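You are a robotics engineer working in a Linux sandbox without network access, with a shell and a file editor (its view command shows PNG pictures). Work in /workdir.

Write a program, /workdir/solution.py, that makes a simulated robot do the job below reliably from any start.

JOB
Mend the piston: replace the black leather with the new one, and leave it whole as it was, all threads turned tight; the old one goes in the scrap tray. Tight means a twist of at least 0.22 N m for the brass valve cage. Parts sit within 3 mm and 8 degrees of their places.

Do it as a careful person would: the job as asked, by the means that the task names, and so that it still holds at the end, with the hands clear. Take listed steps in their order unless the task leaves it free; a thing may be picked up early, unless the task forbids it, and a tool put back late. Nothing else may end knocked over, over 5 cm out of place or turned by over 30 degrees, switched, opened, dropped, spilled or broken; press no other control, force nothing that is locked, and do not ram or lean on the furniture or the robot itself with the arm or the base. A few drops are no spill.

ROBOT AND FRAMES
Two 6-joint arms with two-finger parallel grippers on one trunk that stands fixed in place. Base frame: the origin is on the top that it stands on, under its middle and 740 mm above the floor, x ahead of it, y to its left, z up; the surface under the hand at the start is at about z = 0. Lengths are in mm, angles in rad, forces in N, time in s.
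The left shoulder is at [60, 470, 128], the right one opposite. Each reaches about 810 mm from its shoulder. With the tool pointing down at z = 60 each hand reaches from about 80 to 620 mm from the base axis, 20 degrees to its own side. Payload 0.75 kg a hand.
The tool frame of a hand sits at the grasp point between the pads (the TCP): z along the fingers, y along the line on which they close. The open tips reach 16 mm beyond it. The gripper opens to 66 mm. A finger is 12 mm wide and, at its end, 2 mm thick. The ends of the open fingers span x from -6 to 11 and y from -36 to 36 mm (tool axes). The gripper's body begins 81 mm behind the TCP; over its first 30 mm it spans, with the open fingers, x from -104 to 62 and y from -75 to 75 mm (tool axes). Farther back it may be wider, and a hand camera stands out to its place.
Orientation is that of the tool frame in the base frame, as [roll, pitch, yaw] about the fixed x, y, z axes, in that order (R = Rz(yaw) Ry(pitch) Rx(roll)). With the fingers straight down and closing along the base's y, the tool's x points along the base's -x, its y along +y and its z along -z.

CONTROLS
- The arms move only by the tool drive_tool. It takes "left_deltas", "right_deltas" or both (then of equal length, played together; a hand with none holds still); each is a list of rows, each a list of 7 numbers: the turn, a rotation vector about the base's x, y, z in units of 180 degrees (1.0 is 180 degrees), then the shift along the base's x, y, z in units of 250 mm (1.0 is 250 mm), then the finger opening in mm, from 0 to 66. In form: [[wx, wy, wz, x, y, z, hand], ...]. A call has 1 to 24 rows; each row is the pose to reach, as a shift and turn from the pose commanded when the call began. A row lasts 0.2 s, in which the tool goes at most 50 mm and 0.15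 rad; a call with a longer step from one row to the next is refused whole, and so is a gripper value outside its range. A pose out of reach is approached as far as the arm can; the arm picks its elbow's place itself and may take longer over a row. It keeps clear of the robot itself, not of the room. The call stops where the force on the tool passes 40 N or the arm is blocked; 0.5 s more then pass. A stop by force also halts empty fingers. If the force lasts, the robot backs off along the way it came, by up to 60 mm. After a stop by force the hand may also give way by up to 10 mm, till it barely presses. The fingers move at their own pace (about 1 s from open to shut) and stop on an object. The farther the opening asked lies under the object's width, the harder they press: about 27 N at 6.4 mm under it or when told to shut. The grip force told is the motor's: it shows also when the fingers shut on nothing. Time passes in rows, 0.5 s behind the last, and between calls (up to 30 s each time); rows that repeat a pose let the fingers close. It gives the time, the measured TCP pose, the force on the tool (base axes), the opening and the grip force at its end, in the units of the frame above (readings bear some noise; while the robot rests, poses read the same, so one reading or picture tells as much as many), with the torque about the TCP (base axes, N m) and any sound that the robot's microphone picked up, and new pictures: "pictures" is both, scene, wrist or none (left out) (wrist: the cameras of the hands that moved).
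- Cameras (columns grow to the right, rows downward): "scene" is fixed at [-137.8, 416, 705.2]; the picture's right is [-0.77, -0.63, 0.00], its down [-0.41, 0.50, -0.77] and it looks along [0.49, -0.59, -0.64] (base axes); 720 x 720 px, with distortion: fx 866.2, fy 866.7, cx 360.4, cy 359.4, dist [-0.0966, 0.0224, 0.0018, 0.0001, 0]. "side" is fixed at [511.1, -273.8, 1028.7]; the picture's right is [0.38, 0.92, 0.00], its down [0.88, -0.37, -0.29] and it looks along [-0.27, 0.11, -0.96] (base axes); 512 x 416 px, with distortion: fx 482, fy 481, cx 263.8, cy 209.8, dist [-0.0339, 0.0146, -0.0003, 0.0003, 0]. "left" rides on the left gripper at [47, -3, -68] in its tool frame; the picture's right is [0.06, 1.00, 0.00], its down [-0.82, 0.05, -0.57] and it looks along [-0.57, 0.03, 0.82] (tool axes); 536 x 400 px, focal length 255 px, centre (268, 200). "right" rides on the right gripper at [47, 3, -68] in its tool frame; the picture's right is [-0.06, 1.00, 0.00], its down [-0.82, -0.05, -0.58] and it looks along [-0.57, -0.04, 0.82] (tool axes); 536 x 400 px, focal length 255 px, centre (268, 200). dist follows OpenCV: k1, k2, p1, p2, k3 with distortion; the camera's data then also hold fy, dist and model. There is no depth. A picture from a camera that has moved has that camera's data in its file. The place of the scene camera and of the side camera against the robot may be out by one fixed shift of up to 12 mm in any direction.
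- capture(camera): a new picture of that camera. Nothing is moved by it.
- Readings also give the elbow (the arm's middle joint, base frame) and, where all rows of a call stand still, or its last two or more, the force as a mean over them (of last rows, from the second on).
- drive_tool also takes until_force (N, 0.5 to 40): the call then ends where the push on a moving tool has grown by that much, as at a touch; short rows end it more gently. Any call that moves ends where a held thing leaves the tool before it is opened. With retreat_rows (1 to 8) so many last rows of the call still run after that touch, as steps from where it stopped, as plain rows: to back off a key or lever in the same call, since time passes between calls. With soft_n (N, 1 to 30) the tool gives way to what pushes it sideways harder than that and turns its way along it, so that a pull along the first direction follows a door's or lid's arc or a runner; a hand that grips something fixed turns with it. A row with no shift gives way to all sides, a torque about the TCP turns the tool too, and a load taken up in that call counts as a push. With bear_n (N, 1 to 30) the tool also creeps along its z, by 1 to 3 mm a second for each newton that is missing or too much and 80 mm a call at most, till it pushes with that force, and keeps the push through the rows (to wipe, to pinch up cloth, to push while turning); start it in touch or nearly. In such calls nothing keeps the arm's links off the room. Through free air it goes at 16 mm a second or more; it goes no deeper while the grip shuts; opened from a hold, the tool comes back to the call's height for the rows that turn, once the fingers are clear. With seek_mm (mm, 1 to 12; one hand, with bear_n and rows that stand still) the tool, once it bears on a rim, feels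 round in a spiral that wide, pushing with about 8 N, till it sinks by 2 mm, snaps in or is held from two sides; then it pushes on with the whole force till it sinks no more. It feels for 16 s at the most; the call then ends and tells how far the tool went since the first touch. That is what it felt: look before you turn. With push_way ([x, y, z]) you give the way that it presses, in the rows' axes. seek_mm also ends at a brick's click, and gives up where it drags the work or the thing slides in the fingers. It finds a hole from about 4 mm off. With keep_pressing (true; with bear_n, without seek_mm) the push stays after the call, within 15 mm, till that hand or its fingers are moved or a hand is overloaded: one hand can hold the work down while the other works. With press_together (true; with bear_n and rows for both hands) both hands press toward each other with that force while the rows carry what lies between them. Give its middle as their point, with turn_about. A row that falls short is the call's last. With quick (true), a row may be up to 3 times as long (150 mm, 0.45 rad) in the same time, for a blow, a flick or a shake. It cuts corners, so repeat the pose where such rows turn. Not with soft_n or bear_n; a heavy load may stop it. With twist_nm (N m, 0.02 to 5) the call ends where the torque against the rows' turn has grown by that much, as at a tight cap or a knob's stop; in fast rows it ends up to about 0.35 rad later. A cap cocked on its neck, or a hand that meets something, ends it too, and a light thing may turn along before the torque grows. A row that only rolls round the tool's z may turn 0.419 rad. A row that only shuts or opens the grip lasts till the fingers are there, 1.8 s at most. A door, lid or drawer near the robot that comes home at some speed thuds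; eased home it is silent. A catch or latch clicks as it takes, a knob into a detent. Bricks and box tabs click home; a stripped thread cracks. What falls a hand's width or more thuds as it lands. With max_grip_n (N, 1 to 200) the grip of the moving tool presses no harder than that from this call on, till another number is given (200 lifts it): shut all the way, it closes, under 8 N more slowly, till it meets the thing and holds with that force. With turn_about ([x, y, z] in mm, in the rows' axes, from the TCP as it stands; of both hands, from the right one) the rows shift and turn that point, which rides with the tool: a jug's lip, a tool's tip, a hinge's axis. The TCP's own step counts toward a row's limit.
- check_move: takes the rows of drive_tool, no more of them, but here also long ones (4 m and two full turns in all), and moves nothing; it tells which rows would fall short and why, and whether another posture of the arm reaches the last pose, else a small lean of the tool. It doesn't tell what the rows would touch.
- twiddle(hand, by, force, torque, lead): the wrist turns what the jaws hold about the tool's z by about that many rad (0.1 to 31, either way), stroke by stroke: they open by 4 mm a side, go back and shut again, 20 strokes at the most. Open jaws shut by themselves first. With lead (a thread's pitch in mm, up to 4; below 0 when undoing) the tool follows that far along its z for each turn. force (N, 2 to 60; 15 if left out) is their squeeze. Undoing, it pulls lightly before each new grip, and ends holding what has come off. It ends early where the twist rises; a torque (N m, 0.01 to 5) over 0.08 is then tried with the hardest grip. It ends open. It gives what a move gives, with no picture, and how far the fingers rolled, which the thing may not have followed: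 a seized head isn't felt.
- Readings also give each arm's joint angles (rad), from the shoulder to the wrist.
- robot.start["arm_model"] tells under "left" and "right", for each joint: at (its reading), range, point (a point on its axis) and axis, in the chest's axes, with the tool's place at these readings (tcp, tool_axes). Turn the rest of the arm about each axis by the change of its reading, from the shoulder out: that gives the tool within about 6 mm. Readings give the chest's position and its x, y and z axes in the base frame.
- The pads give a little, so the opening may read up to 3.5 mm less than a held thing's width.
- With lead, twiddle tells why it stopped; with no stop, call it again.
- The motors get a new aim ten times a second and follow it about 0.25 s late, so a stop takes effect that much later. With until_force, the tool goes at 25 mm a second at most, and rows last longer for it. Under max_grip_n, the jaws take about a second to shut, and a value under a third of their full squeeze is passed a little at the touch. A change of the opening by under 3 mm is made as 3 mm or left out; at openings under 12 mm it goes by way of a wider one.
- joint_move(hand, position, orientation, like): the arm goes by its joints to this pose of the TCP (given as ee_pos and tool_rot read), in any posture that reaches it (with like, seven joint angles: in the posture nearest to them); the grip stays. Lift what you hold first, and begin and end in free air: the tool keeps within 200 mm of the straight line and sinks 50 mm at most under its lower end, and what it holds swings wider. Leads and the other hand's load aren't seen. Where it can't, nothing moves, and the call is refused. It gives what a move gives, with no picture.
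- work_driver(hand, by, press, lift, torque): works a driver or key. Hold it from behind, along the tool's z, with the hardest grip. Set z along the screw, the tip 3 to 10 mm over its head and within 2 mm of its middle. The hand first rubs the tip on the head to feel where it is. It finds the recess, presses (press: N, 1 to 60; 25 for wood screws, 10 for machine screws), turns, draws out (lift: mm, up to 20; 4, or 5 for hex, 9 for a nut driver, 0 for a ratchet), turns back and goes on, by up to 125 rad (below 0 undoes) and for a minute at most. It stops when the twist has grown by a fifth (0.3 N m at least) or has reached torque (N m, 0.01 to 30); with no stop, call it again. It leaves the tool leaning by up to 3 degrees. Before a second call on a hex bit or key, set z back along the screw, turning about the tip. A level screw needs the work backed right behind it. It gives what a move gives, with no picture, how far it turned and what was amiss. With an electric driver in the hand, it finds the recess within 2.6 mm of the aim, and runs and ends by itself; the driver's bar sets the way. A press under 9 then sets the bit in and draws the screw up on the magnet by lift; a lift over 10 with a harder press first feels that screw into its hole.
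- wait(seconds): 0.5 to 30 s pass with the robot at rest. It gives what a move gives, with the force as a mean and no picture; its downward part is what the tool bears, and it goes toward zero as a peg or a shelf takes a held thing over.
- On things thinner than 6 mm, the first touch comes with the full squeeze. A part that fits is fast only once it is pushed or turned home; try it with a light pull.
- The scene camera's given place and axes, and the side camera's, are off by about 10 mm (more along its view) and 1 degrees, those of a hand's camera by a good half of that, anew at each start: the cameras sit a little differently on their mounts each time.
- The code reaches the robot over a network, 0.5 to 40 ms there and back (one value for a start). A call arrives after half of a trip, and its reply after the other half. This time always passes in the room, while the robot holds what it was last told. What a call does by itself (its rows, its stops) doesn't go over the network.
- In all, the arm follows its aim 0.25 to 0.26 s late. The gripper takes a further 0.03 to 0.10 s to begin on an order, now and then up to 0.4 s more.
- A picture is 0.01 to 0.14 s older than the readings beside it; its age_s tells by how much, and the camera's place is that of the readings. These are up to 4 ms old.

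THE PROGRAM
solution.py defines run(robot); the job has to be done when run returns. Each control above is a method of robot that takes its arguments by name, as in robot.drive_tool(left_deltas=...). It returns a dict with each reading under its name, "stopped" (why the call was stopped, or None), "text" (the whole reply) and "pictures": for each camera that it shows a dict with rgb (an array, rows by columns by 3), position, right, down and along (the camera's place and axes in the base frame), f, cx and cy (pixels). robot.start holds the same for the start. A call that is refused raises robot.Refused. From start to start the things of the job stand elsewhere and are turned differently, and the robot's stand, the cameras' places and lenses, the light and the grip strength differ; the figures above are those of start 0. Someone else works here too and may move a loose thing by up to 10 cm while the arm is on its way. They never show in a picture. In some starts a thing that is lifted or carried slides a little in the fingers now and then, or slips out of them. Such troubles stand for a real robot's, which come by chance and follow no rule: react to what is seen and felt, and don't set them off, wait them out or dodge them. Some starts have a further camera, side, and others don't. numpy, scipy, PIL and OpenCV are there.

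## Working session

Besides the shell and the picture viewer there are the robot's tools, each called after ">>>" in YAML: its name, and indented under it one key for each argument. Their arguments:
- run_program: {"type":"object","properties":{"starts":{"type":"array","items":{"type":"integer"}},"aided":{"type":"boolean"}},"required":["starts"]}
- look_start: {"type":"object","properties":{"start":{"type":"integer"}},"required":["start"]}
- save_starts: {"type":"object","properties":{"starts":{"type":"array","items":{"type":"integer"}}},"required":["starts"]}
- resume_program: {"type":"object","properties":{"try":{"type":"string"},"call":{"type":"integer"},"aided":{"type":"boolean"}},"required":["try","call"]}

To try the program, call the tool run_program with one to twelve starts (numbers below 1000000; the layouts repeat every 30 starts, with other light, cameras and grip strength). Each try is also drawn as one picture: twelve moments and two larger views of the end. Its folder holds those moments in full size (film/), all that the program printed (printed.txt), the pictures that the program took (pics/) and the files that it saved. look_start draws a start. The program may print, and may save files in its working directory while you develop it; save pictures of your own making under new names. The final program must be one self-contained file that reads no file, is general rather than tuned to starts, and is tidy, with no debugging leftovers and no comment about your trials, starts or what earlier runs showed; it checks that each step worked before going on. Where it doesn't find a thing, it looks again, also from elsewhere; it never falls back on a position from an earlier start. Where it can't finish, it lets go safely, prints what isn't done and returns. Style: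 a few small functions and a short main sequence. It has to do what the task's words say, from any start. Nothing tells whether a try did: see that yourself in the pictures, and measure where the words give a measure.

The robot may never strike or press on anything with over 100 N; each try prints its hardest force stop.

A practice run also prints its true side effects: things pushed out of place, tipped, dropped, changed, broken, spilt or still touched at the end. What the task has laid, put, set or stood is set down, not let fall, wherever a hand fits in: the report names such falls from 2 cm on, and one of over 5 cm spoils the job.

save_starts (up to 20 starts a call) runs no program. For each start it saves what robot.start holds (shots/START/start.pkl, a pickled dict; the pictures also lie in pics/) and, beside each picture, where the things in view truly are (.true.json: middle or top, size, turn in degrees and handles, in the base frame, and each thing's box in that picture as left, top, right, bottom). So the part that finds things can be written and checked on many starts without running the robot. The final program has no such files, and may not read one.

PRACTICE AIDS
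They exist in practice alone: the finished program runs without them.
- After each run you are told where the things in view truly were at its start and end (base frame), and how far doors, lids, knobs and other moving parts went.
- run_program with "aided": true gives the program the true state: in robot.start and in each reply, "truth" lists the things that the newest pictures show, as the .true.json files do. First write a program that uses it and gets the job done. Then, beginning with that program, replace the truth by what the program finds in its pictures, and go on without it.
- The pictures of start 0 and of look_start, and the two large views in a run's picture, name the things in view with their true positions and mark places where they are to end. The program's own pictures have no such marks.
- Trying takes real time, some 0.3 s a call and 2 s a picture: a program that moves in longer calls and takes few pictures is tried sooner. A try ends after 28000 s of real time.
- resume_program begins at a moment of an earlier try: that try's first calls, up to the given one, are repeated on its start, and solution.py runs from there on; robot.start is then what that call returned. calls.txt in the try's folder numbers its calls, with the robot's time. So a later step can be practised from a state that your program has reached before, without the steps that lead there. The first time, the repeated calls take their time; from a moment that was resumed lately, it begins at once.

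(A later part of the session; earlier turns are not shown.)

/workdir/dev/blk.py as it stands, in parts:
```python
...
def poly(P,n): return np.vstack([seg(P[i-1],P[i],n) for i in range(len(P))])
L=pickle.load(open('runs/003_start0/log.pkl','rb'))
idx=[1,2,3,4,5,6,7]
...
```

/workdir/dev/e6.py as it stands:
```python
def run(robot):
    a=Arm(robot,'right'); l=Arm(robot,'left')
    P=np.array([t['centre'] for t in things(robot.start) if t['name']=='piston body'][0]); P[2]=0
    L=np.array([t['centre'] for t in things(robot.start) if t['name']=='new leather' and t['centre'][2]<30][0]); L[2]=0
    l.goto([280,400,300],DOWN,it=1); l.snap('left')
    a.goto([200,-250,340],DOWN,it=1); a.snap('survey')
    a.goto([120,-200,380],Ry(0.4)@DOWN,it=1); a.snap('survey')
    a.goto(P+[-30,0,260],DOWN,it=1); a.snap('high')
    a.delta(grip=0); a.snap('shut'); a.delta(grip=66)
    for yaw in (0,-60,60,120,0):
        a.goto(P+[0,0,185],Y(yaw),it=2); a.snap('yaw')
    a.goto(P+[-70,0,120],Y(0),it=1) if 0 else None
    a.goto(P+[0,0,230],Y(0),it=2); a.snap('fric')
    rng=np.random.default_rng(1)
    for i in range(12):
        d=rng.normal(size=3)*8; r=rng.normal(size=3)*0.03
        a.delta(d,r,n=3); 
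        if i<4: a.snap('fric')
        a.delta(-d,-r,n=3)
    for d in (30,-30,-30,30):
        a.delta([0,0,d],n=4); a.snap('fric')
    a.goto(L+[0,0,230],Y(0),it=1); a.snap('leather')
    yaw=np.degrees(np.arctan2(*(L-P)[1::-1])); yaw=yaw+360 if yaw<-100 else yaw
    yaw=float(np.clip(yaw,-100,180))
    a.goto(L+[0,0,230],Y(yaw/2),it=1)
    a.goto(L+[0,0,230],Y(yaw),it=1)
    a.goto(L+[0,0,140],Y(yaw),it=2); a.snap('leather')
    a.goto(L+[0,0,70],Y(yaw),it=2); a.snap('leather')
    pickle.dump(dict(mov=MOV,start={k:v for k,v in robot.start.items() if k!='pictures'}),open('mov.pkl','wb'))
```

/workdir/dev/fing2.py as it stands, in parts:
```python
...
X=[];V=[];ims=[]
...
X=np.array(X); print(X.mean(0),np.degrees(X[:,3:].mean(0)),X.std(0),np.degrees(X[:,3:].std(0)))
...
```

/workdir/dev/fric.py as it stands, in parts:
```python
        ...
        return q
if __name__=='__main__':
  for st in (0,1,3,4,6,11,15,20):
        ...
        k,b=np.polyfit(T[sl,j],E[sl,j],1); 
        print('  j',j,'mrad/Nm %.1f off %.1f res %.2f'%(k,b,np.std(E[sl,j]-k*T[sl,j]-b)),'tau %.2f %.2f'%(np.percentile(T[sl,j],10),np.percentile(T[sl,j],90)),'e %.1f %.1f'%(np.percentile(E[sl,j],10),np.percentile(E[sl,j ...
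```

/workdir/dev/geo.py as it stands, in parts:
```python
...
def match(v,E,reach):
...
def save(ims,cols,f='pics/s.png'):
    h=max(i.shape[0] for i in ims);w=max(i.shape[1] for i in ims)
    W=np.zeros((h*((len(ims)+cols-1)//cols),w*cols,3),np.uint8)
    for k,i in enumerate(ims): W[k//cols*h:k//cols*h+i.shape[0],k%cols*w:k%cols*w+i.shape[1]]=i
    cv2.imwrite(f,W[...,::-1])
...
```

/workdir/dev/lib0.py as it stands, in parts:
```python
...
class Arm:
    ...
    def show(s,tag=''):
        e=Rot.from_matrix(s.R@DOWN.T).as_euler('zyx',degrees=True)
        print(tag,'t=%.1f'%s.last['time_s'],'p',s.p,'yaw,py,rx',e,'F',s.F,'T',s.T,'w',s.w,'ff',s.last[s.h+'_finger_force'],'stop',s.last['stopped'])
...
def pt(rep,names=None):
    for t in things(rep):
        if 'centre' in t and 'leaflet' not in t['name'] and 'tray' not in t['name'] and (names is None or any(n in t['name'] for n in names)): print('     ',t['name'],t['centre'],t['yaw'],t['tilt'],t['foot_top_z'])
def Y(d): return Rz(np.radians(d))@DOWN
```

View /workdir/pics/a.png

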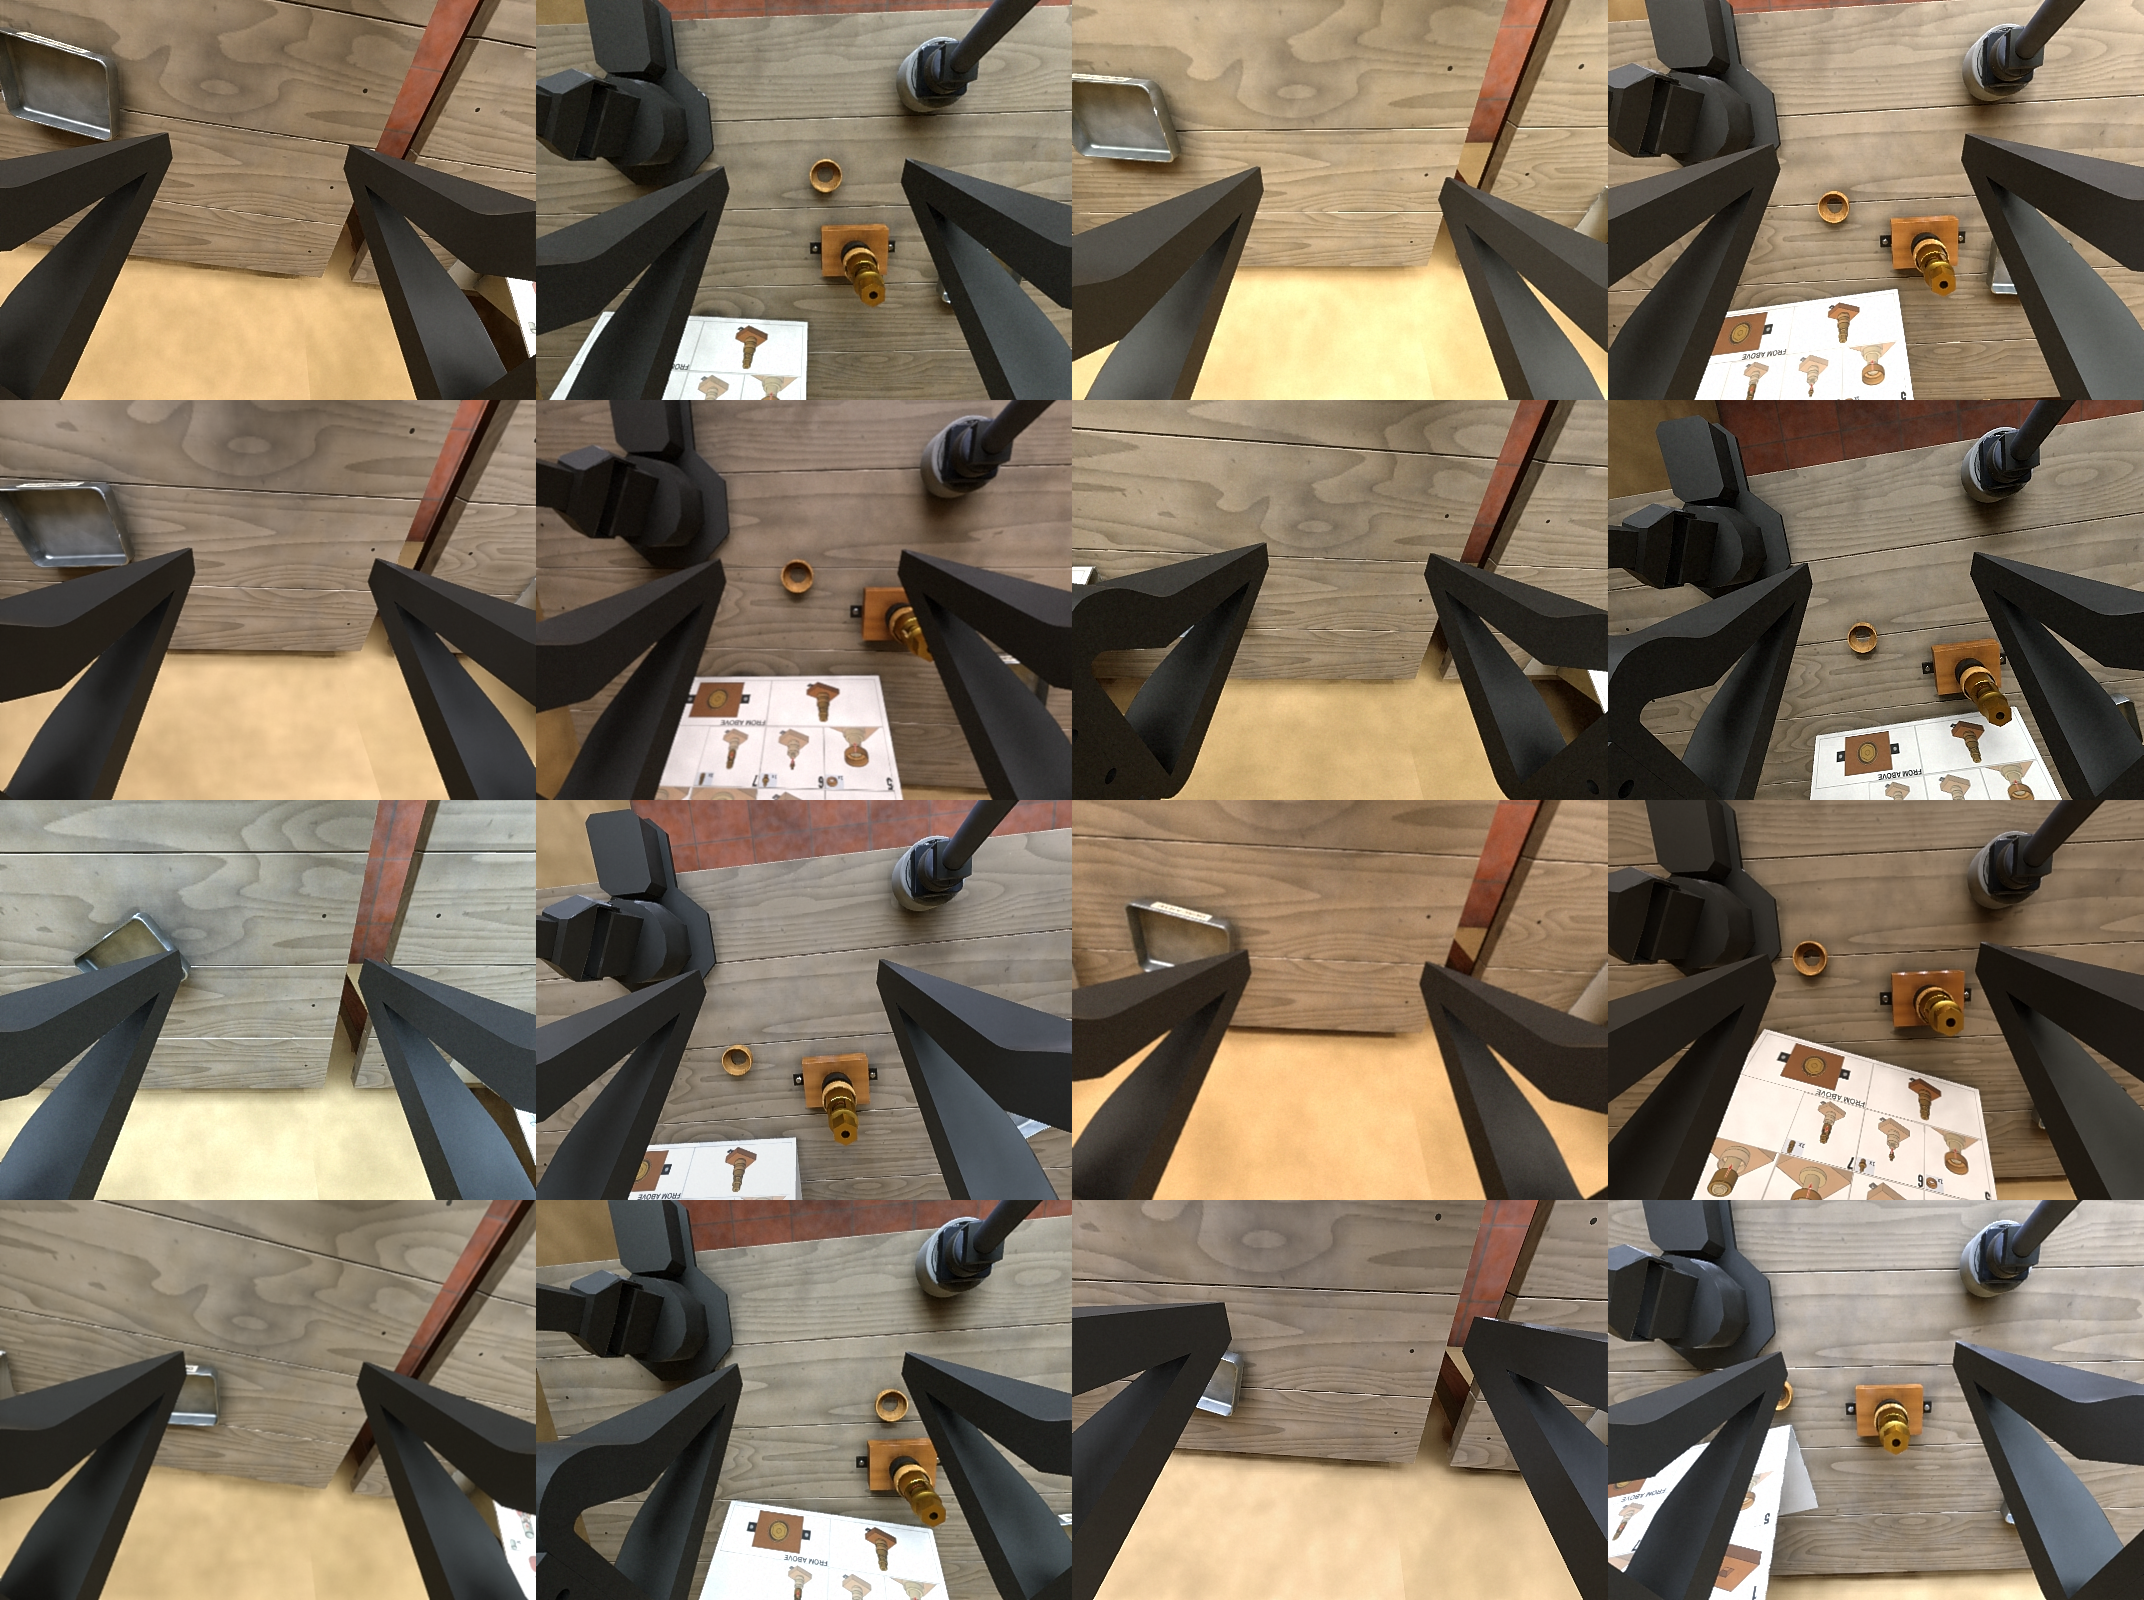

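View /workdir/pics/b.png

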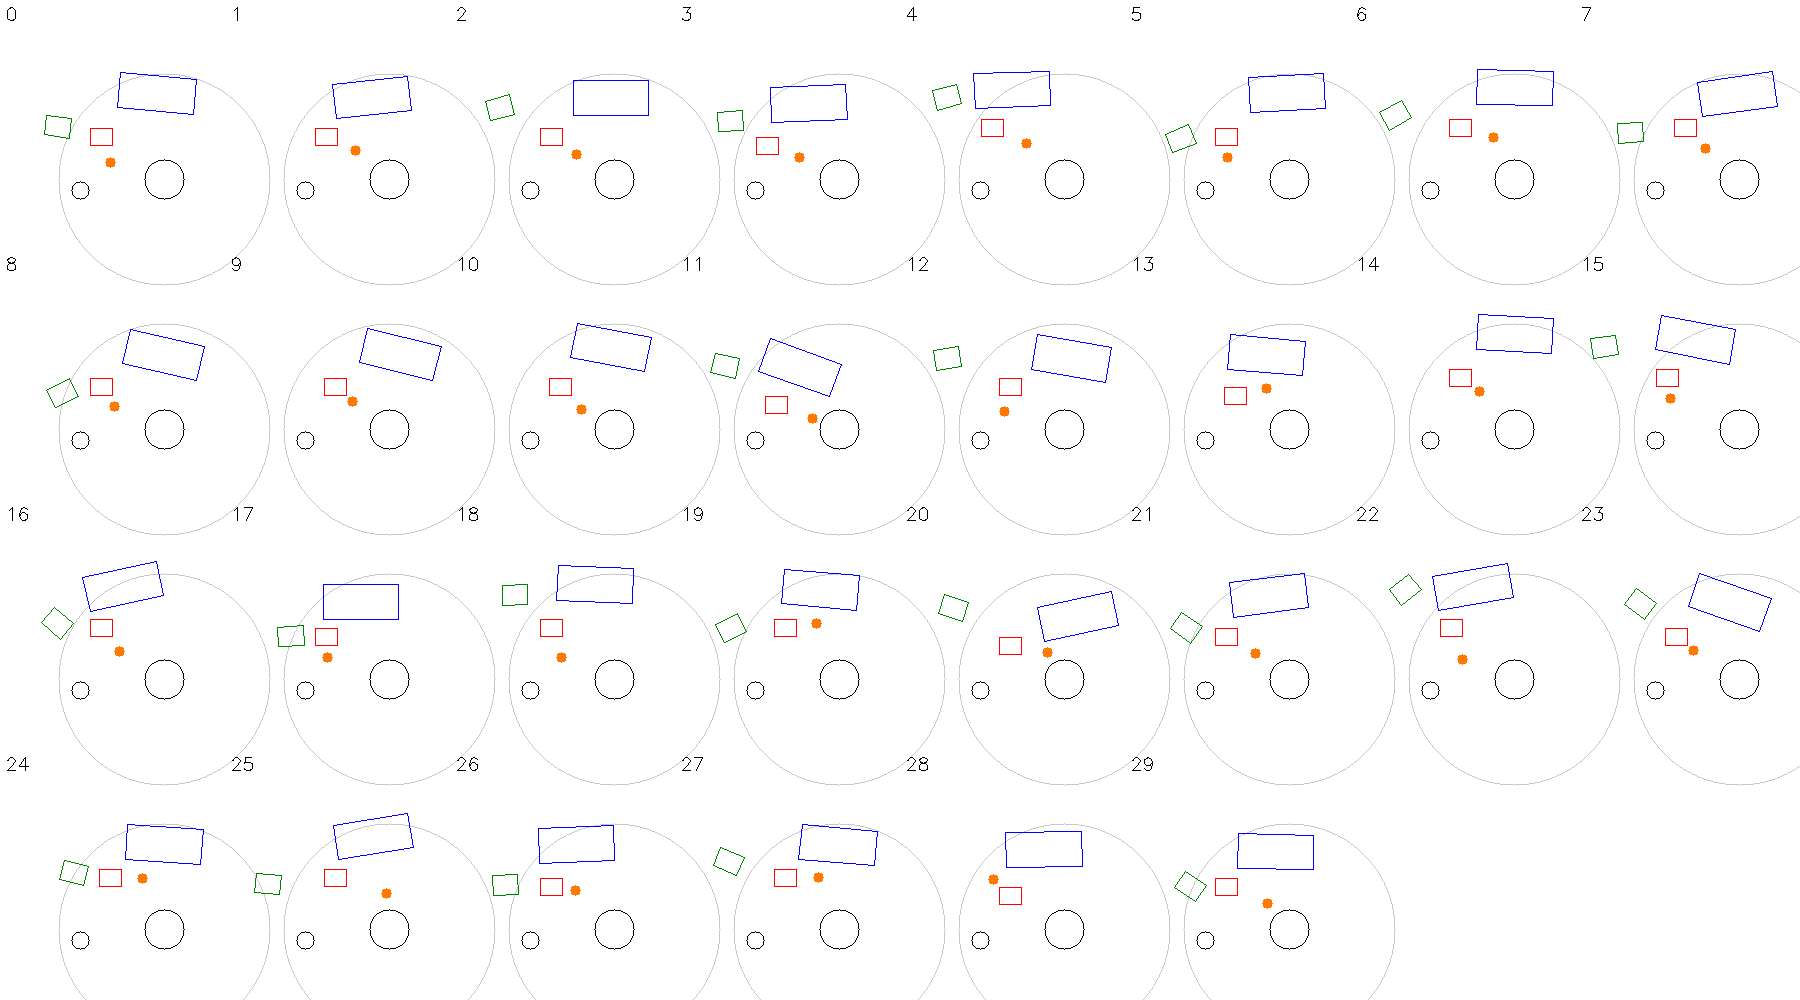

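```bash
cd /workdir; python3 - <<'E'
import pickle,cv2,numpy as np
import sys; sys.path.insert(0,'dev')
from geo import save
L=pickle.load(open('runs/008_start0/log.pkl','rb'))
def z(i,b,s=4): 
    im=L[i]['pic']['rgb'][b[1]:b[3],b[0]:b[2]]; im=(255*(im/255.)**0.7).astype(np.uint8); return cv2.resize(im,None,fx=s,fy=s,interpolation=cv2.INTER_CUBIC)
save([z(8,(180,90,380,290),3),z(18,(180,90,380,290),3),z(11,(180,90,380,290),3),z(9,(190,200,390,400),3),z(32,(180,200,380,400),3),z(1,(180,150,380,350),3)],3,'pics/a.png')
L=pickle.load(open('runs/007_start0/log.pkl','rb'))
ims=[]
for i,l in enumerate(L):
    if l['cam']=='scene':continue
    im=l['pic']['rgb'].copy()
    cv2.putText(im,'%d %s z%.0f'%(i,l['tag'],l['p'][2]),(5,390),0,0.7,(255,255,0),2); ims.append(im)
print(len(ims)); save(ims[-9:],3,'pics/b.png')
E
```

```text
12
```

View /workdir/pics/a.png

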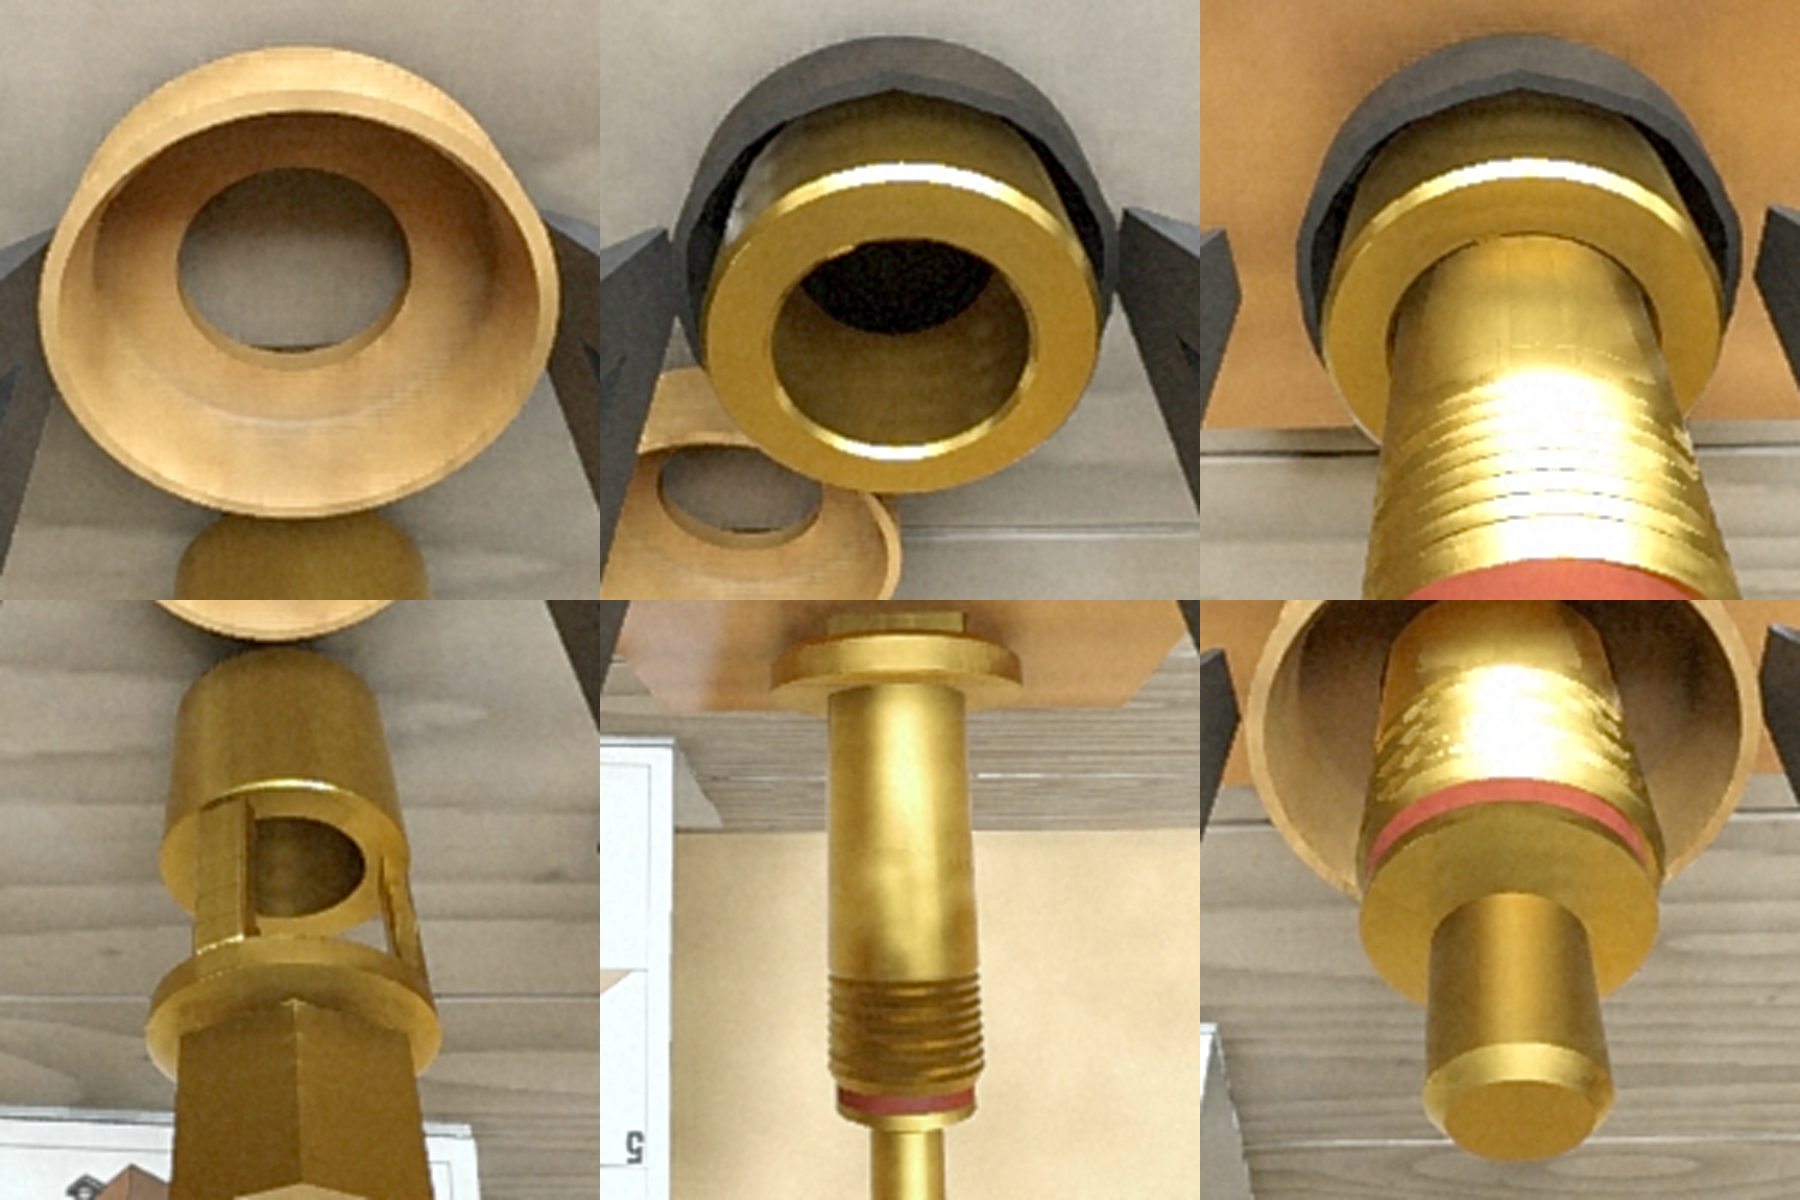

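View /workdir/pics/b.png

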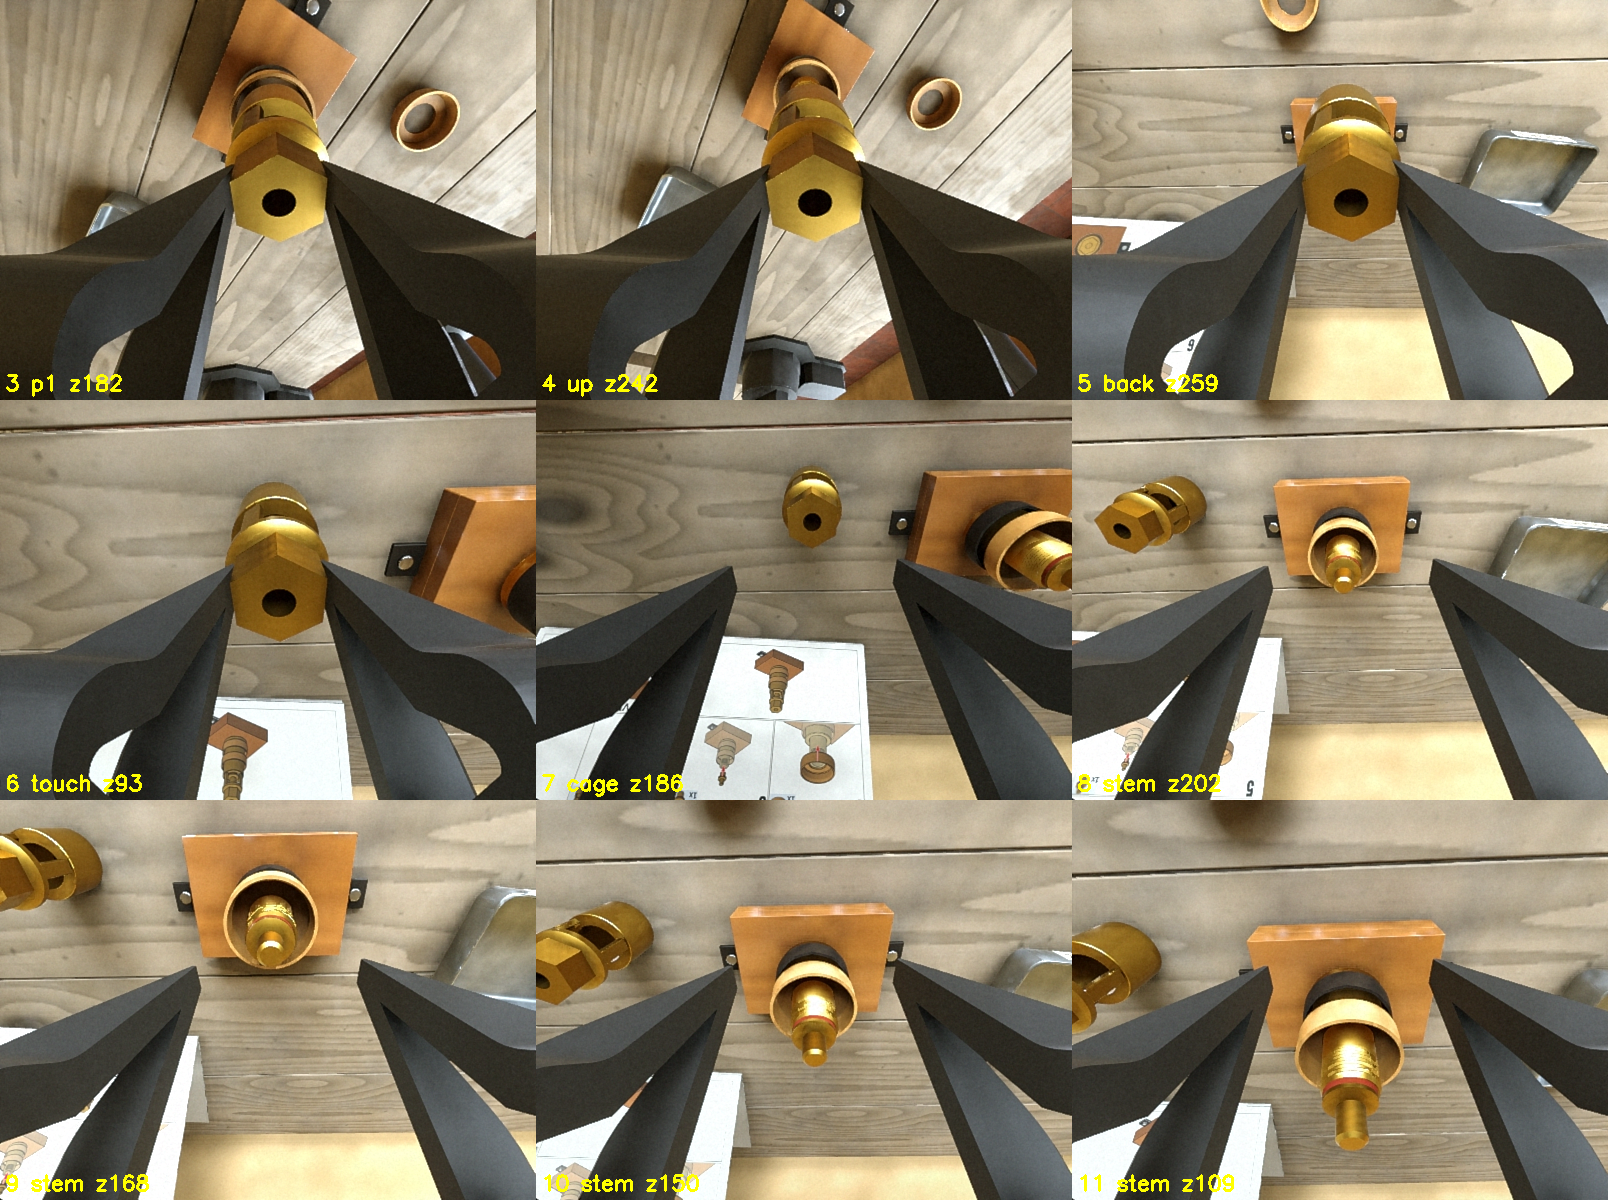

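```bash
mkdir -p /workdir/src; cd /workdir; cat > src/a_geo.py <<'E'
import cv2
import numpy as np
from scipy.spatial.transform import Rotation


class Trouble(Exception):
    """A step that could not be done."""


# ---------------------------------------------------------------- poses (4 x 4, mm and rad)

def frame(place=(0, 0, 0), turn=(0, 0, 0)):
    pose = np.eye(4)
    pose[:3, :3], pose[:3, 3] = Rotation.from_rotvec(turn).as_matrix(), place
    return pose


def up(z):
    return frame((0, 0, z))


def spin(angle):
    return frame(turn=(0, 0, angle))


def inv(pose):
    return np.linalg.inv(pose)


def apply(pose, points):
    return np.asarray(points, float) @ pose[:3, :3].T + pose[:3, 3]


def gap(a, b):
    """Shift and turn, in base axes, that lead from pose a to pose b."""
    return np.r_[b[:3, 3] - a[:3, 3], Rotation.from_matrix(b[:3, :3] @ a[:3, :3].T).as_rotvec()]


def moved(pose, step):
    new = frame(turn=step[3:]) @ pose
    new[:3, 3] = pose[:3, 3] + step[:3]
    return new


def grid(*axes):
    return np.stack(np.meshgrid(*axes), -1).reshape(-1, len(axes)).astype(float)


def span(reach, step):
    return step * np.arange(-(reach // step), reach // step + 1)


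size = np.linalg.norm
DOWN = np.diag([-1., 1., -1., 1.])


# ---------------------------------------------------------------- shapes, known by their edges

def line(a, b, step=2.5):
    """Points along a straight edge, each with the edge's direction."""
    a, b = np.array(a, float), np.array(b, float)
    count = max(2, int(size(b - a) / step))
    share = (np.arange(count)[:, None] + .5) / count
    return np.c_[a + (b - a) * share, np.tile((b - a) / size(b - a), (count, 1))]


def loop(corners, z, step=2.5):
    return np.vstack([line((*corners[i - 1], z), (*corners[i], z), step) for i in range(len(corners))])


def circle(radius, z):
    a = np.linspace(0, 2 * np.pi, int(16 + 1.6 * radius), endpoint=False)
    return np.c_[radius * np.cos(a), radius * np.sin(a), z + 0 * a, -np.sin(a), np.cos(a), 0 * a]


class Shape:
    """A round body given by its profile (radius, z), with the rims, walls and lines that show."""

    def __init__(self, profile=(), rims=(), walls=(), lines=()):
        self.walls = list(walls)
        self.fixed = np.vstack([circle(*rim) for rim in rims] + list(lines))
        self.solid = np.zeros((700, 200), np.uint8)
        if len(profile):
            cv2.fillPoly(self.solid, [np.round(np.array(profile) * 4).astype(np.int32)], 1)
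            self.solid = cv2.erode(self.solid, np.ones((5, 5), np.uint8))
        self.middle = np.array([0, 0, self.fixed[:, 2].mean()])

    def edges(self, eye):
        """The edges that show from the point eye."""
        edges = [self.fixed]
        far, way = np.hypot(*eye[:2]), np.arctan2(eye[1], eye[0])
        for radius, low, high in self.walls:
            if far > radius + 2:
                for a in way + np.array([-1, 1]) * np.arccos(radius / far):
                    x, y = radius * np.cos(a), radius * np.sin(a)
                    edges.append(line((x, y, low), (x, y, high)))
        edges = np.vstack(edges)
        return edges[~self.hides(edges[:, :3], eye)]

    def hides(self, points, eye):
        rays = (eye - points) / size(eye - points, axis=1)[:, None]
        path = points[:, None] + rays[:, None] * np.arange(1., 170, 1.2)[:, None]
        radius = np.minimum(np.hypot(path[..., 0], path[..., 1]) * 4, 199).astype(int)
        height = np.clip(path[..., 2] * 4, -1, 699).astype(int)
        return self.solid[height, radius].any(axis=1)


# ---------------------------------------------------------------- pictures

class View:
    """A hand camera's picture, with the camera's pose and what the fingers cover."""

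    def __init__(self, picture, camera, covered=None):
        self.image = cv2.GaussianBlur(picture["rgb"].astype(np.float32), (0, 0), .7)
        self.focus, self.centre = picture["f"], np.array([picture["cx"], picture["cy"]]) - .5
        self.camera, self.eye = camera, camera[:3, 3]
        self.free = np.zeros(self.image.shape[:2], np.float32)
        self.free[4:-4, 4:-4] = 1
        for outline in covered or ():
            cv2.fillPoly(self.free, [np.round(outline).astype(np.int32)], 0)

    def pixels(self, points):
        local = (points - self.eye) @ self.camera[:3, :3]
        return self.focus * local[..., :2] / np.maximum(local[..., 2:], 1) + self.centre

    def on_level(self, pixels, z):
        rays = np.c_[(pixels - self.centre) / self.focus, np.ones(len(pixels))] @ self.camera[:3, :3].T
        return self.eye + rays * (z - self.eye[2]) / np.minimum(rays[:, 2:], -.05)

    def at(self, pixels, image=None):
        image = self.image if image is None else image
        flat = np.resize(pixels.astype(np.float32), (-(-pixels.size // 2048), 1024, 2))
        values = cv2.remap(image, flat, None, cv2.INTER_LINEAR, borderMode=cv2.BORDER_REPLICATE)
        values = values.reshape(-1, *image.shape[2:])[:pixels.size // 2]
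        return values.reshape(*pixels.shape[:-1], *image.shape[2:])

    def outline(self, points, ways):
        """Where edge points fall in the picture, and the edge's normal there."""
        pixels = self.pixels(points)
        along = self.pixels(points + .1 * ways) - pixels
        return pixels, along[..., ::-1] * [-1, 1] / (size(along, axis=-1, keepdims=True) + 1e-9)

    def nearest_edge(self, pixels, normals, reach):
        """Distance along each normal to the likeliest edge, and how clear that edge is."""
        steps = np.arange(-reach - 1, reach + 1.1, .5)
        across = pixels[:, None] + steps[:, None] * normals[:, None]
        along = (normals[:, ::-1] * [1, -1])[:, None]
        shade = sum(self.at(across + k * along) for k in (-1, 0, 1)) / 3
        slope = size((shade[:, 2:] - shade[:, :-2]) / (shade.mean(axis=1, keepdims=True) + 25), axis=2)
        left, mid, right, steps = slope[:, :-2], slope[:, 1:-1], slope[:, 2:], steps[2:-2]
        merit = (mid >= left) * (mid >= right) * np.minimum(mid, .25) * np.exp(-(steps / reach) ** 2)
        best = np.arange(len(pixels)), merit.argmax(axis=1)
        left, mid, right = left[best], mid[best], right[best]
        clear = np.clip(mid / .12, 0, 1) * (merit[best] > .01)
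        return steps[best[1]] + np.clip(.25 * (left - right) / np.minimum(left - 2 * mid + right, -1e-6), -1, 1), clear


def visible(view, parts, pose, others=()):
    """Edges of parts [(shape, place in the pose's frame)] that neither they nor others hide."""
    bodies = [(shape, inv(pose @ place)) for shape, place in parts] + [(s, inv(p)) for s, p in others]
    found = []
    for index, (shape, place) in enumerate(parts):
        edges = shape.edges(apply(bodies[index][1], view.eye))
        edges = np.c_[apply(place, edges[:, :3]), edges[:, 3:] @ place[:3, :3].T]
        for other, back in bodies[:index] + bodies[index + 1:]:
            edges = edges[~other.hides(apply(back @ pose, edges[:, :3]), apply(back, view.eye))]
        found.append(edges)
    return np.vstack(found)
E
cat > dev/cal.py <<'E'
import sys,pickle; sys.path.insert(0,'src')
from a_geo import *
from scipy.optimize import least_squares
np.set_printoptions(precision=2,suppress=True,linewidth=200)
def mount(sg):
    M=np.eye(4); M[:3,:3]=Rotation.from_matrix(np.array([[-0.0598*sg,0.9982,0],[-0.8167,-0.0489*sg,-0.575],[-0.574,-0.0344*sg,0.8182]]).T).as_matrix(); M[:3,3]=[47,2.8*sg,-68.1]; return M
def tool(l):
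    T=np.eye(4);T[:3,:3]=l['R'];T[:3,3]=l['p'];return T
def draw(v,Ps,scale=3,crop=None):
    im=cv2.resize((255*(v.image/255)**.7).astype(np.uint8),None,fx=scale,fy=scale,interpolation=cv2.INTER_CUBIC)
    for P in Ps:
        for u in v.pixels(P): cv2.circle(im,tuple(np.round(((np.clip(u,-999,999)+.5)*scale-.5)*16).astype(int)),16,(0,255,255),-1,cv2.LINE_AA,4)
    return im if crop is None else im[crop[1]*scale:crop[3]*scale,crop[0]*scale:crop[2]*scale]
def save(ims,cols,f='pics/s.png'):
    h=max(i.shape[0] for i in ims);w=max(i.shape[1] for i in ims)
    W=np.zeros((h*((len(ims)+cols-1)//cols),w*cols,3),np.uint8)
    for k,i in enumerate(ims): W[k//cols*h:k//cols*h+i.shape[0],k%cols*w:k%cols*w+i.shape[1]]=i
    cv2.imwrite(f,W[...,::-1])
E
cat > dev/cal1.py <<'E'
exec(open('dev/cal.py').read())
def fingers(p,w):
    xa,ya,ux,uy,ix,iy=p; E=[]
    for s in(-1,1):
        A=np.array([xa+3.3,s*(w/2+ya),16]);B=np.array([3.3-xa,s*w/2,16]);A0=np.array([xa+3.3,s*w/2,16])
        U=np.array([ux,s*uy,-1]);I=np.array([ix,s*iy,-1])
        E+=[line(A+U,A+25*U,1.3),line(A0-[1,0,0],B+[1,0,0],1),line(B+2*I,B+45*I,2.2)]
    return np.vstack(E)
src=open('dev/fing2.py').read().split("X=[];V=[]")[0]; G={}; exec(src,G)
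p0=np.array([4.96,1.66,0.199,0.436,-0.353,0.095])
V=[];X=[]
for s in range(0,16):
    d=pickle.load(open(f'shots/{s}/start.pkl','rb'))
    for h in('right',):
        tv=G['toolview'](d['pictures'][h],h=='right'); t,sc=G['coarse'](tv,G['fingers'](p0,66))
        V.append(View(d['pictures'][h],mount(1 if h=='right' else -1))); X.append([*(t-[3.3,0,0]),0,0,0])
n=len(V); x=np.r_[p0,np.ravel(X)]; x0=x.copy(); sig=np.r_[1,1,.2,.2,.2,.2,np.tile([5,5,5,.008,.008,.008],n)]
def model(x,i):
    E=fingers(x[:6],66); T=frame(x[6+6*i:9+6*i])@up(16)@frame(turn=x[9+6*i:12+6*i])@up(-16); return apply(T,E[:,:3]),E[:,3:]@T[:3,:3].T
N=len(fingers(p0,66))
_l=line
for reach in(5,3,2,2):
    cnt=[len(model(x,0)[0])]
    M=[]
    for i,v in enumerate(V):
        u,nn=v.outline(*model(x,i)); d,w=v.nearest_edge(u,nn,reach); M.append((u+d[:,None]*nn,nn,w))
    import a_geo
    def line(a,b,step):
        a, b = np.array(a, float), np.array(b, float); count={1.3:20,1:7,2.2:20}[step]
        share = (np.arange(count)[:, None] + .5) / count
        return np.c_[a + (b - a) * share, np.tile((b - a) / size(b - a), (count, 1))]
    M=[]
    for i,v in enumerate(V):
        u,nn=v.outline(*model(x,i)); d,w=v.nearest_edge(u,nn,reach); M.append((u+d[:,None]*nn,nn,w))
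    def res(x): return np.concatenate([w*((v.pixels(model(x,i)[0])-t)*nn).sum(1) for i,(v,(t,nn,w)) in enumerate(zip(V,M))]+[(x-x0)/sig*.3])
    r=least_squares(res,x,loss='cauchy',f_scale=reach/5,max_nfev=6,x_scale=sig); x=r.x
np.set_printoptions(precision=3);print(x[:6],np.abs(r.fun).mean()); Z=x[6:].reshape(-1,6); print(Z.mean(0),Z.std(0)); print(Z[0])
E
python3 dev/cal1.py
```

```text
[ 4.994  1.551  0.201  0.44  -0.354  0.096] 0.18995689652886943
[-0.754  1.034  2.465 -0.     0.    -0.   ] [3.899 3.107 6.273 0.003 0.001 0.005]
[-3.416  3.456 -0.641 -0.007 -0.     0.007]
```

```bash
cd /workdir; cat >> src/a_geo.py <<'E'


def rough_fit(view, parts, poses, shifts, others=()):
    """Of the poses, each shifted by each shift, the one whose edges meet most contrast."""
    best = -1, None
    for pose in poses:
        edges = visible(view, parts, pose, others)
        edges = edges[::1 + len(edges) // 130]
        points, ways = apply(pose, edges[:, :3]), edges[:, 3:] @ pose[:3, :3].T
        for some in np.array_split(shifts, 1 + len(shifts) // 3000):
            pixels, normals = view.outline(points + some[:, None], ways)
            one, two = view.at(pixels + 1.8 * normals), view.at(pixels - 1.8 * normals)
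            free = view.at(pixels, view.free)
            contrast = np.minimum(size((one - two) / (one + two + 50), axis=2), .2)
            score = (contrast * free).sum(axis=1) / np.maximum(free.sum(axis=1), .7 * len(edges) + 1e-9)
            if score.max() > best[0]:
                best = score.max(), frame(some[score.argmax()]) @ pose
    return best[1]


def fit(views, parts, guess, spread, others=(), reaches=(6, 4, 3, 2, 2)):
    """Pose that lays the parts' edges on those in the pictures, and the share that match.

    spread is how far the guess may be out: sideways, in height, in tilt and in turn.
    """
    pivot = frame(np.mean([apply(place, shape.middle) for shape, place in parts], axis=0))
    stiffness = np.diag((.6 / np.array(spread, float)[[0, 0, 1, 2, 2, 3]]) ** 2)
    state, pose = np.zeros(6), guess
    for reach in reaches:
        slopes, misses, clears = [], [], []
        for view in views:
            edges = visible(view, parts, pose, others)
            points = apply(pose, edges[:, :3])
            pixels, normals = view.outline(points, edges[:, 3:] @ pose[:3, :3].T)
            seen = view.at(pixels, view.free) > .9
            if seen.sum() < 12:
                return guess, 0.
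            miss, clear = view.nearest_edge(pixels[seen], normals[seen], reach)
            slope = np.transpose([((view.pixels(points + .01 * axis) - pixels) * normals).sum(axis=1) * 100
                                  for axis in guess[:3, :3].T])
            lever = (points - apply(pose, pivot[:3, 3])) @ guess[:3, :3]
            slopes.append(np.c_[slope, np.cross(lever, slope)][seen])
            misses.append(miss)
            clears.append(clear)
        slope, miss, clear = np.vstack(slopes), np.concatenate(misses), np.concatenate(clears)
        step = np.zeros(6)
        for width in reach * np.array([1, .6, .4, .3, .25, .25]):
            weighted = slope.T * clear / (1 + ((miss - slope @ step) / width) ** 2) ** 2
            step = np.linalg.solve(weighted @ slope + stiffness, weighted @ miss - stiffness @ state)
        state += step
        pose = guess @ pivot @ frame(state[:3], state[3:]) @ inv(pivot)
    return pose, float(np.mean(clear * np.exp(-(miss - slope @ step) ** 2)))
E
cat > dev/cal2.py <<'E'
exec(open('dev/cal.py').read())
CAM=inv(frame([-3.416,3.456,-0.641])@up(16)@frame(turn=[-.007,0,.007])@up(-16))@mount(1)
def cover(w):
    v=View({'rgb':np.zeros((400,536,3),np.uint8),'f':254.7,'cx':268,'cy':200},CAM); out=[]
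    for s in(-1,1):
        A=np.array([9.3,s*(w/2+1),17]);A0=np.array([9.3,s*(w/2-.8),17]);B=np.array([-2.7,s*(w/2-.8),17]);U=np.array([.2,s*.44,-1]);I=np.array([-.354,s*.096,-1])
        a=v.pixels(np.array([B+75*I,B,A0,A,A+30*U])); out.append(np.vstack([a,[268+s*400,a[-1,1]+20],[268+s*400,500]]))
    return out
def view(l):
    pic=l['pic']; pic={k:pic[k] for k in('rgb','f','cx','cy')}
    return View(pic,tool(l)@CAM,cover(l['w']))
L8=pickle.load(open('runs/008_start0/log.pkl','rb'));L7=pickle.load(open('runs/007_start0/log.pkl','rb'));L3=pickle.load(open('runs/003_start0/log.pkl','rb'))
def truth(l,name,near=None):
    c=[t for t in l['truth'] if t['name']==name]; t=min(c,key=lambda t:size(np.array(t['centre'][:2])-l['p'][:2])); return frame([*t['centre'][:2],t['foot_top_z'][0]])@spin(np.radians(t['yaw']))
def joint(make,p0,psig,items,names,others=lambda i,pose:(),show=(170,60,400,320),reaches=(4,3,2,2,1.5,1.5),rough=True):
    V=[view(l) for l,_ in items]; P=[]
    for i,(v,(l,g)) in enumerate(zip(V,items)):
        parts=[(make(p0),np.eye(4))]
        if rough: g=rough_fit(v,parts,[g],grid(span(6,1),span(6,1),span(6,1.5)),others(i,g))
        g,q=fit([v],parts,g,(3,3,.03,.05),others(i,g)); P.append(g)
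    p=np.array(p0,float); n=len(p)
    for reach in reaches:
        A=[];b=[];w=[]
        sh=make(p)
        for i,v in enumerate(V):
            eye=apply(inv(P[i]),v.eye)
            def allE(s):
                h=s.hides; s.hides=lambda a,e:np.zeros(len(a),bool); E=s.edges(eye); s.hides=h; return E
            E=allE(sh); W=apply(P[i],E[:,:3]); u,nn=v.outline(W,E[:,3:]@P[i][:3,:3].T)
            ok=~sh.hides(E[:,:3],eye)&(v.at(u,v.free)>.9)
            for o,T in others(i,P[i]): ok&=~o.hides(apply(inv(T),W),apply(inv(T),v.eye))
            d,c=v.nearest_edge(u,nn,reach); J=np.zeros((len(E),n+6*len(V)))
            for k in range(n):
                for e in(1e-4,-1e-4):
                    E2=allE(make(p+e*np.eye(n)[k]))
                    if len(E2)==len(E): J[:,k]=((v.pixels(apply(P[i],E2[:,:3]))-u)*nn).sum(1)/e;break
            for k in range(6):
                x=1e-4*np.eye(6)[k]; J[:,n+6*i+k]=((v.pixels(apply(P[i]@frame(x[:3],x[3:]),E[:,:3]))-u)*nn).sum(1)/1e-4
            A.append(J[ok]);b.append(d[ok]);w.append(c[ok])
        A=np.vstack(A);b=np.concatenate(b);w=np.concatenate(w); K=np.diag((.3/np.r_[psig,np.tile([3,3,3,.03,.03,.05],len(V))])**2); x=np.zeros(A.shape[1])
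        for wd in reach*np.array([1,.6,.4,.3,.3,.3]):
            Wt=A.T*w/(1+((b-A@x)/wd)**2)**2; x=np.linalg.solve(Wt@A+K,Wt@b-K@np.r_[p-p0,np.zeros(6*len(V))])
        p+=x[:n]
        for i in range(len(V)): P[i]=P[i]@frame(x[n+6*i:n+6*i+3],x[n+6*i+3:n+6*i+6])
    sd=np.sqrt(np.diag(np.linalg.inv(Wt@A+K)))[:n]*.4
    print(' '.join('%s=%.2f(%.2f)'%z for z in zip(names.split(),p,sd)),'res %.2f'%np.median(np.abs(b)))
    for (l,g),T in zip(items,P): print('   ',T[:3,3]-g[:3,3],np.degrees(T[:2,2]))
    return [draw(v,[apply(T,visible(v,[(make(p),np.eye(4))],T,others(i,T))[:,:3])],3,show) for i,(v,T) in enumerate(zip(V,P))]
if __name__=='__main__':
    def leather(p):
        ri,rh,zf,rb,zb,rf=p
        return Shape([(rh,0),(rb-1,0),(rb,zb),(28,18),(ri,18),(rf,zf),(rh,zf)],[(28,18),(ri,18),(rh,zf),(rh,0),(rb,zb)])
    ims=joint(leather,[25.6,14.7,4,26,1,23],[1,1,1,2,1,.1],[(L8[i],truth(L8[i],'new leather')) for i in(6,7,8,9)],'ri rh zf rb zb rf')[1:]
    def ring(p):
        c,ri,ci,rb=p
        return Shape([(rb,0),(22.5,0),(22.5,26-c),(22.5-c,26),(ri+ci,26),(ri,26-ci)],[(22.5,26-c),(22.5-c,26),(ri,26-ci),(ri+ci,26),(rb,0)],[(22.5,16,25)])
    ims+=joint(ring,[1,14.7,1,14.7],[.5,1,.5,1],[(L8[i],truth(L8[i],'brass spacer ring')) for i in(16,17,18,19)],'c ri ci rb')[1:]
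    save(ims,3)
E
python3 dev/cal2.py
```

```text
ri=26.10(0.02) rh=14.74(0.02) zf=3.91(0.05) rb=28.03(0.04) zb=3.87(0.18) rf=23.00(0.13) res 0.12
    [ 0.65 -0.25  2.35] [0.97 2.17]
    [ 0.92 -1.16  2.67] [-1.3  -1.47]
    [0.52 0.26 0.76] [-0.13  0.39]
    [0.78 0.27 1.37] [-0.1   0.54]
c=1.16(0.02) ri=14.45(0.02) ci=0.89(0.02) rb=14.88(0.04) res 0.22
    [ 0.89 -0.05  1.99] [-1.3   1.05]
    [2.46 0.26 4.64] [-3.62 -2.77]
    [0.84 0.93 1.24] [-0.35  0.44]
    [ 1.43 -0.01  2.1 ] [-0.38  0.57]
```

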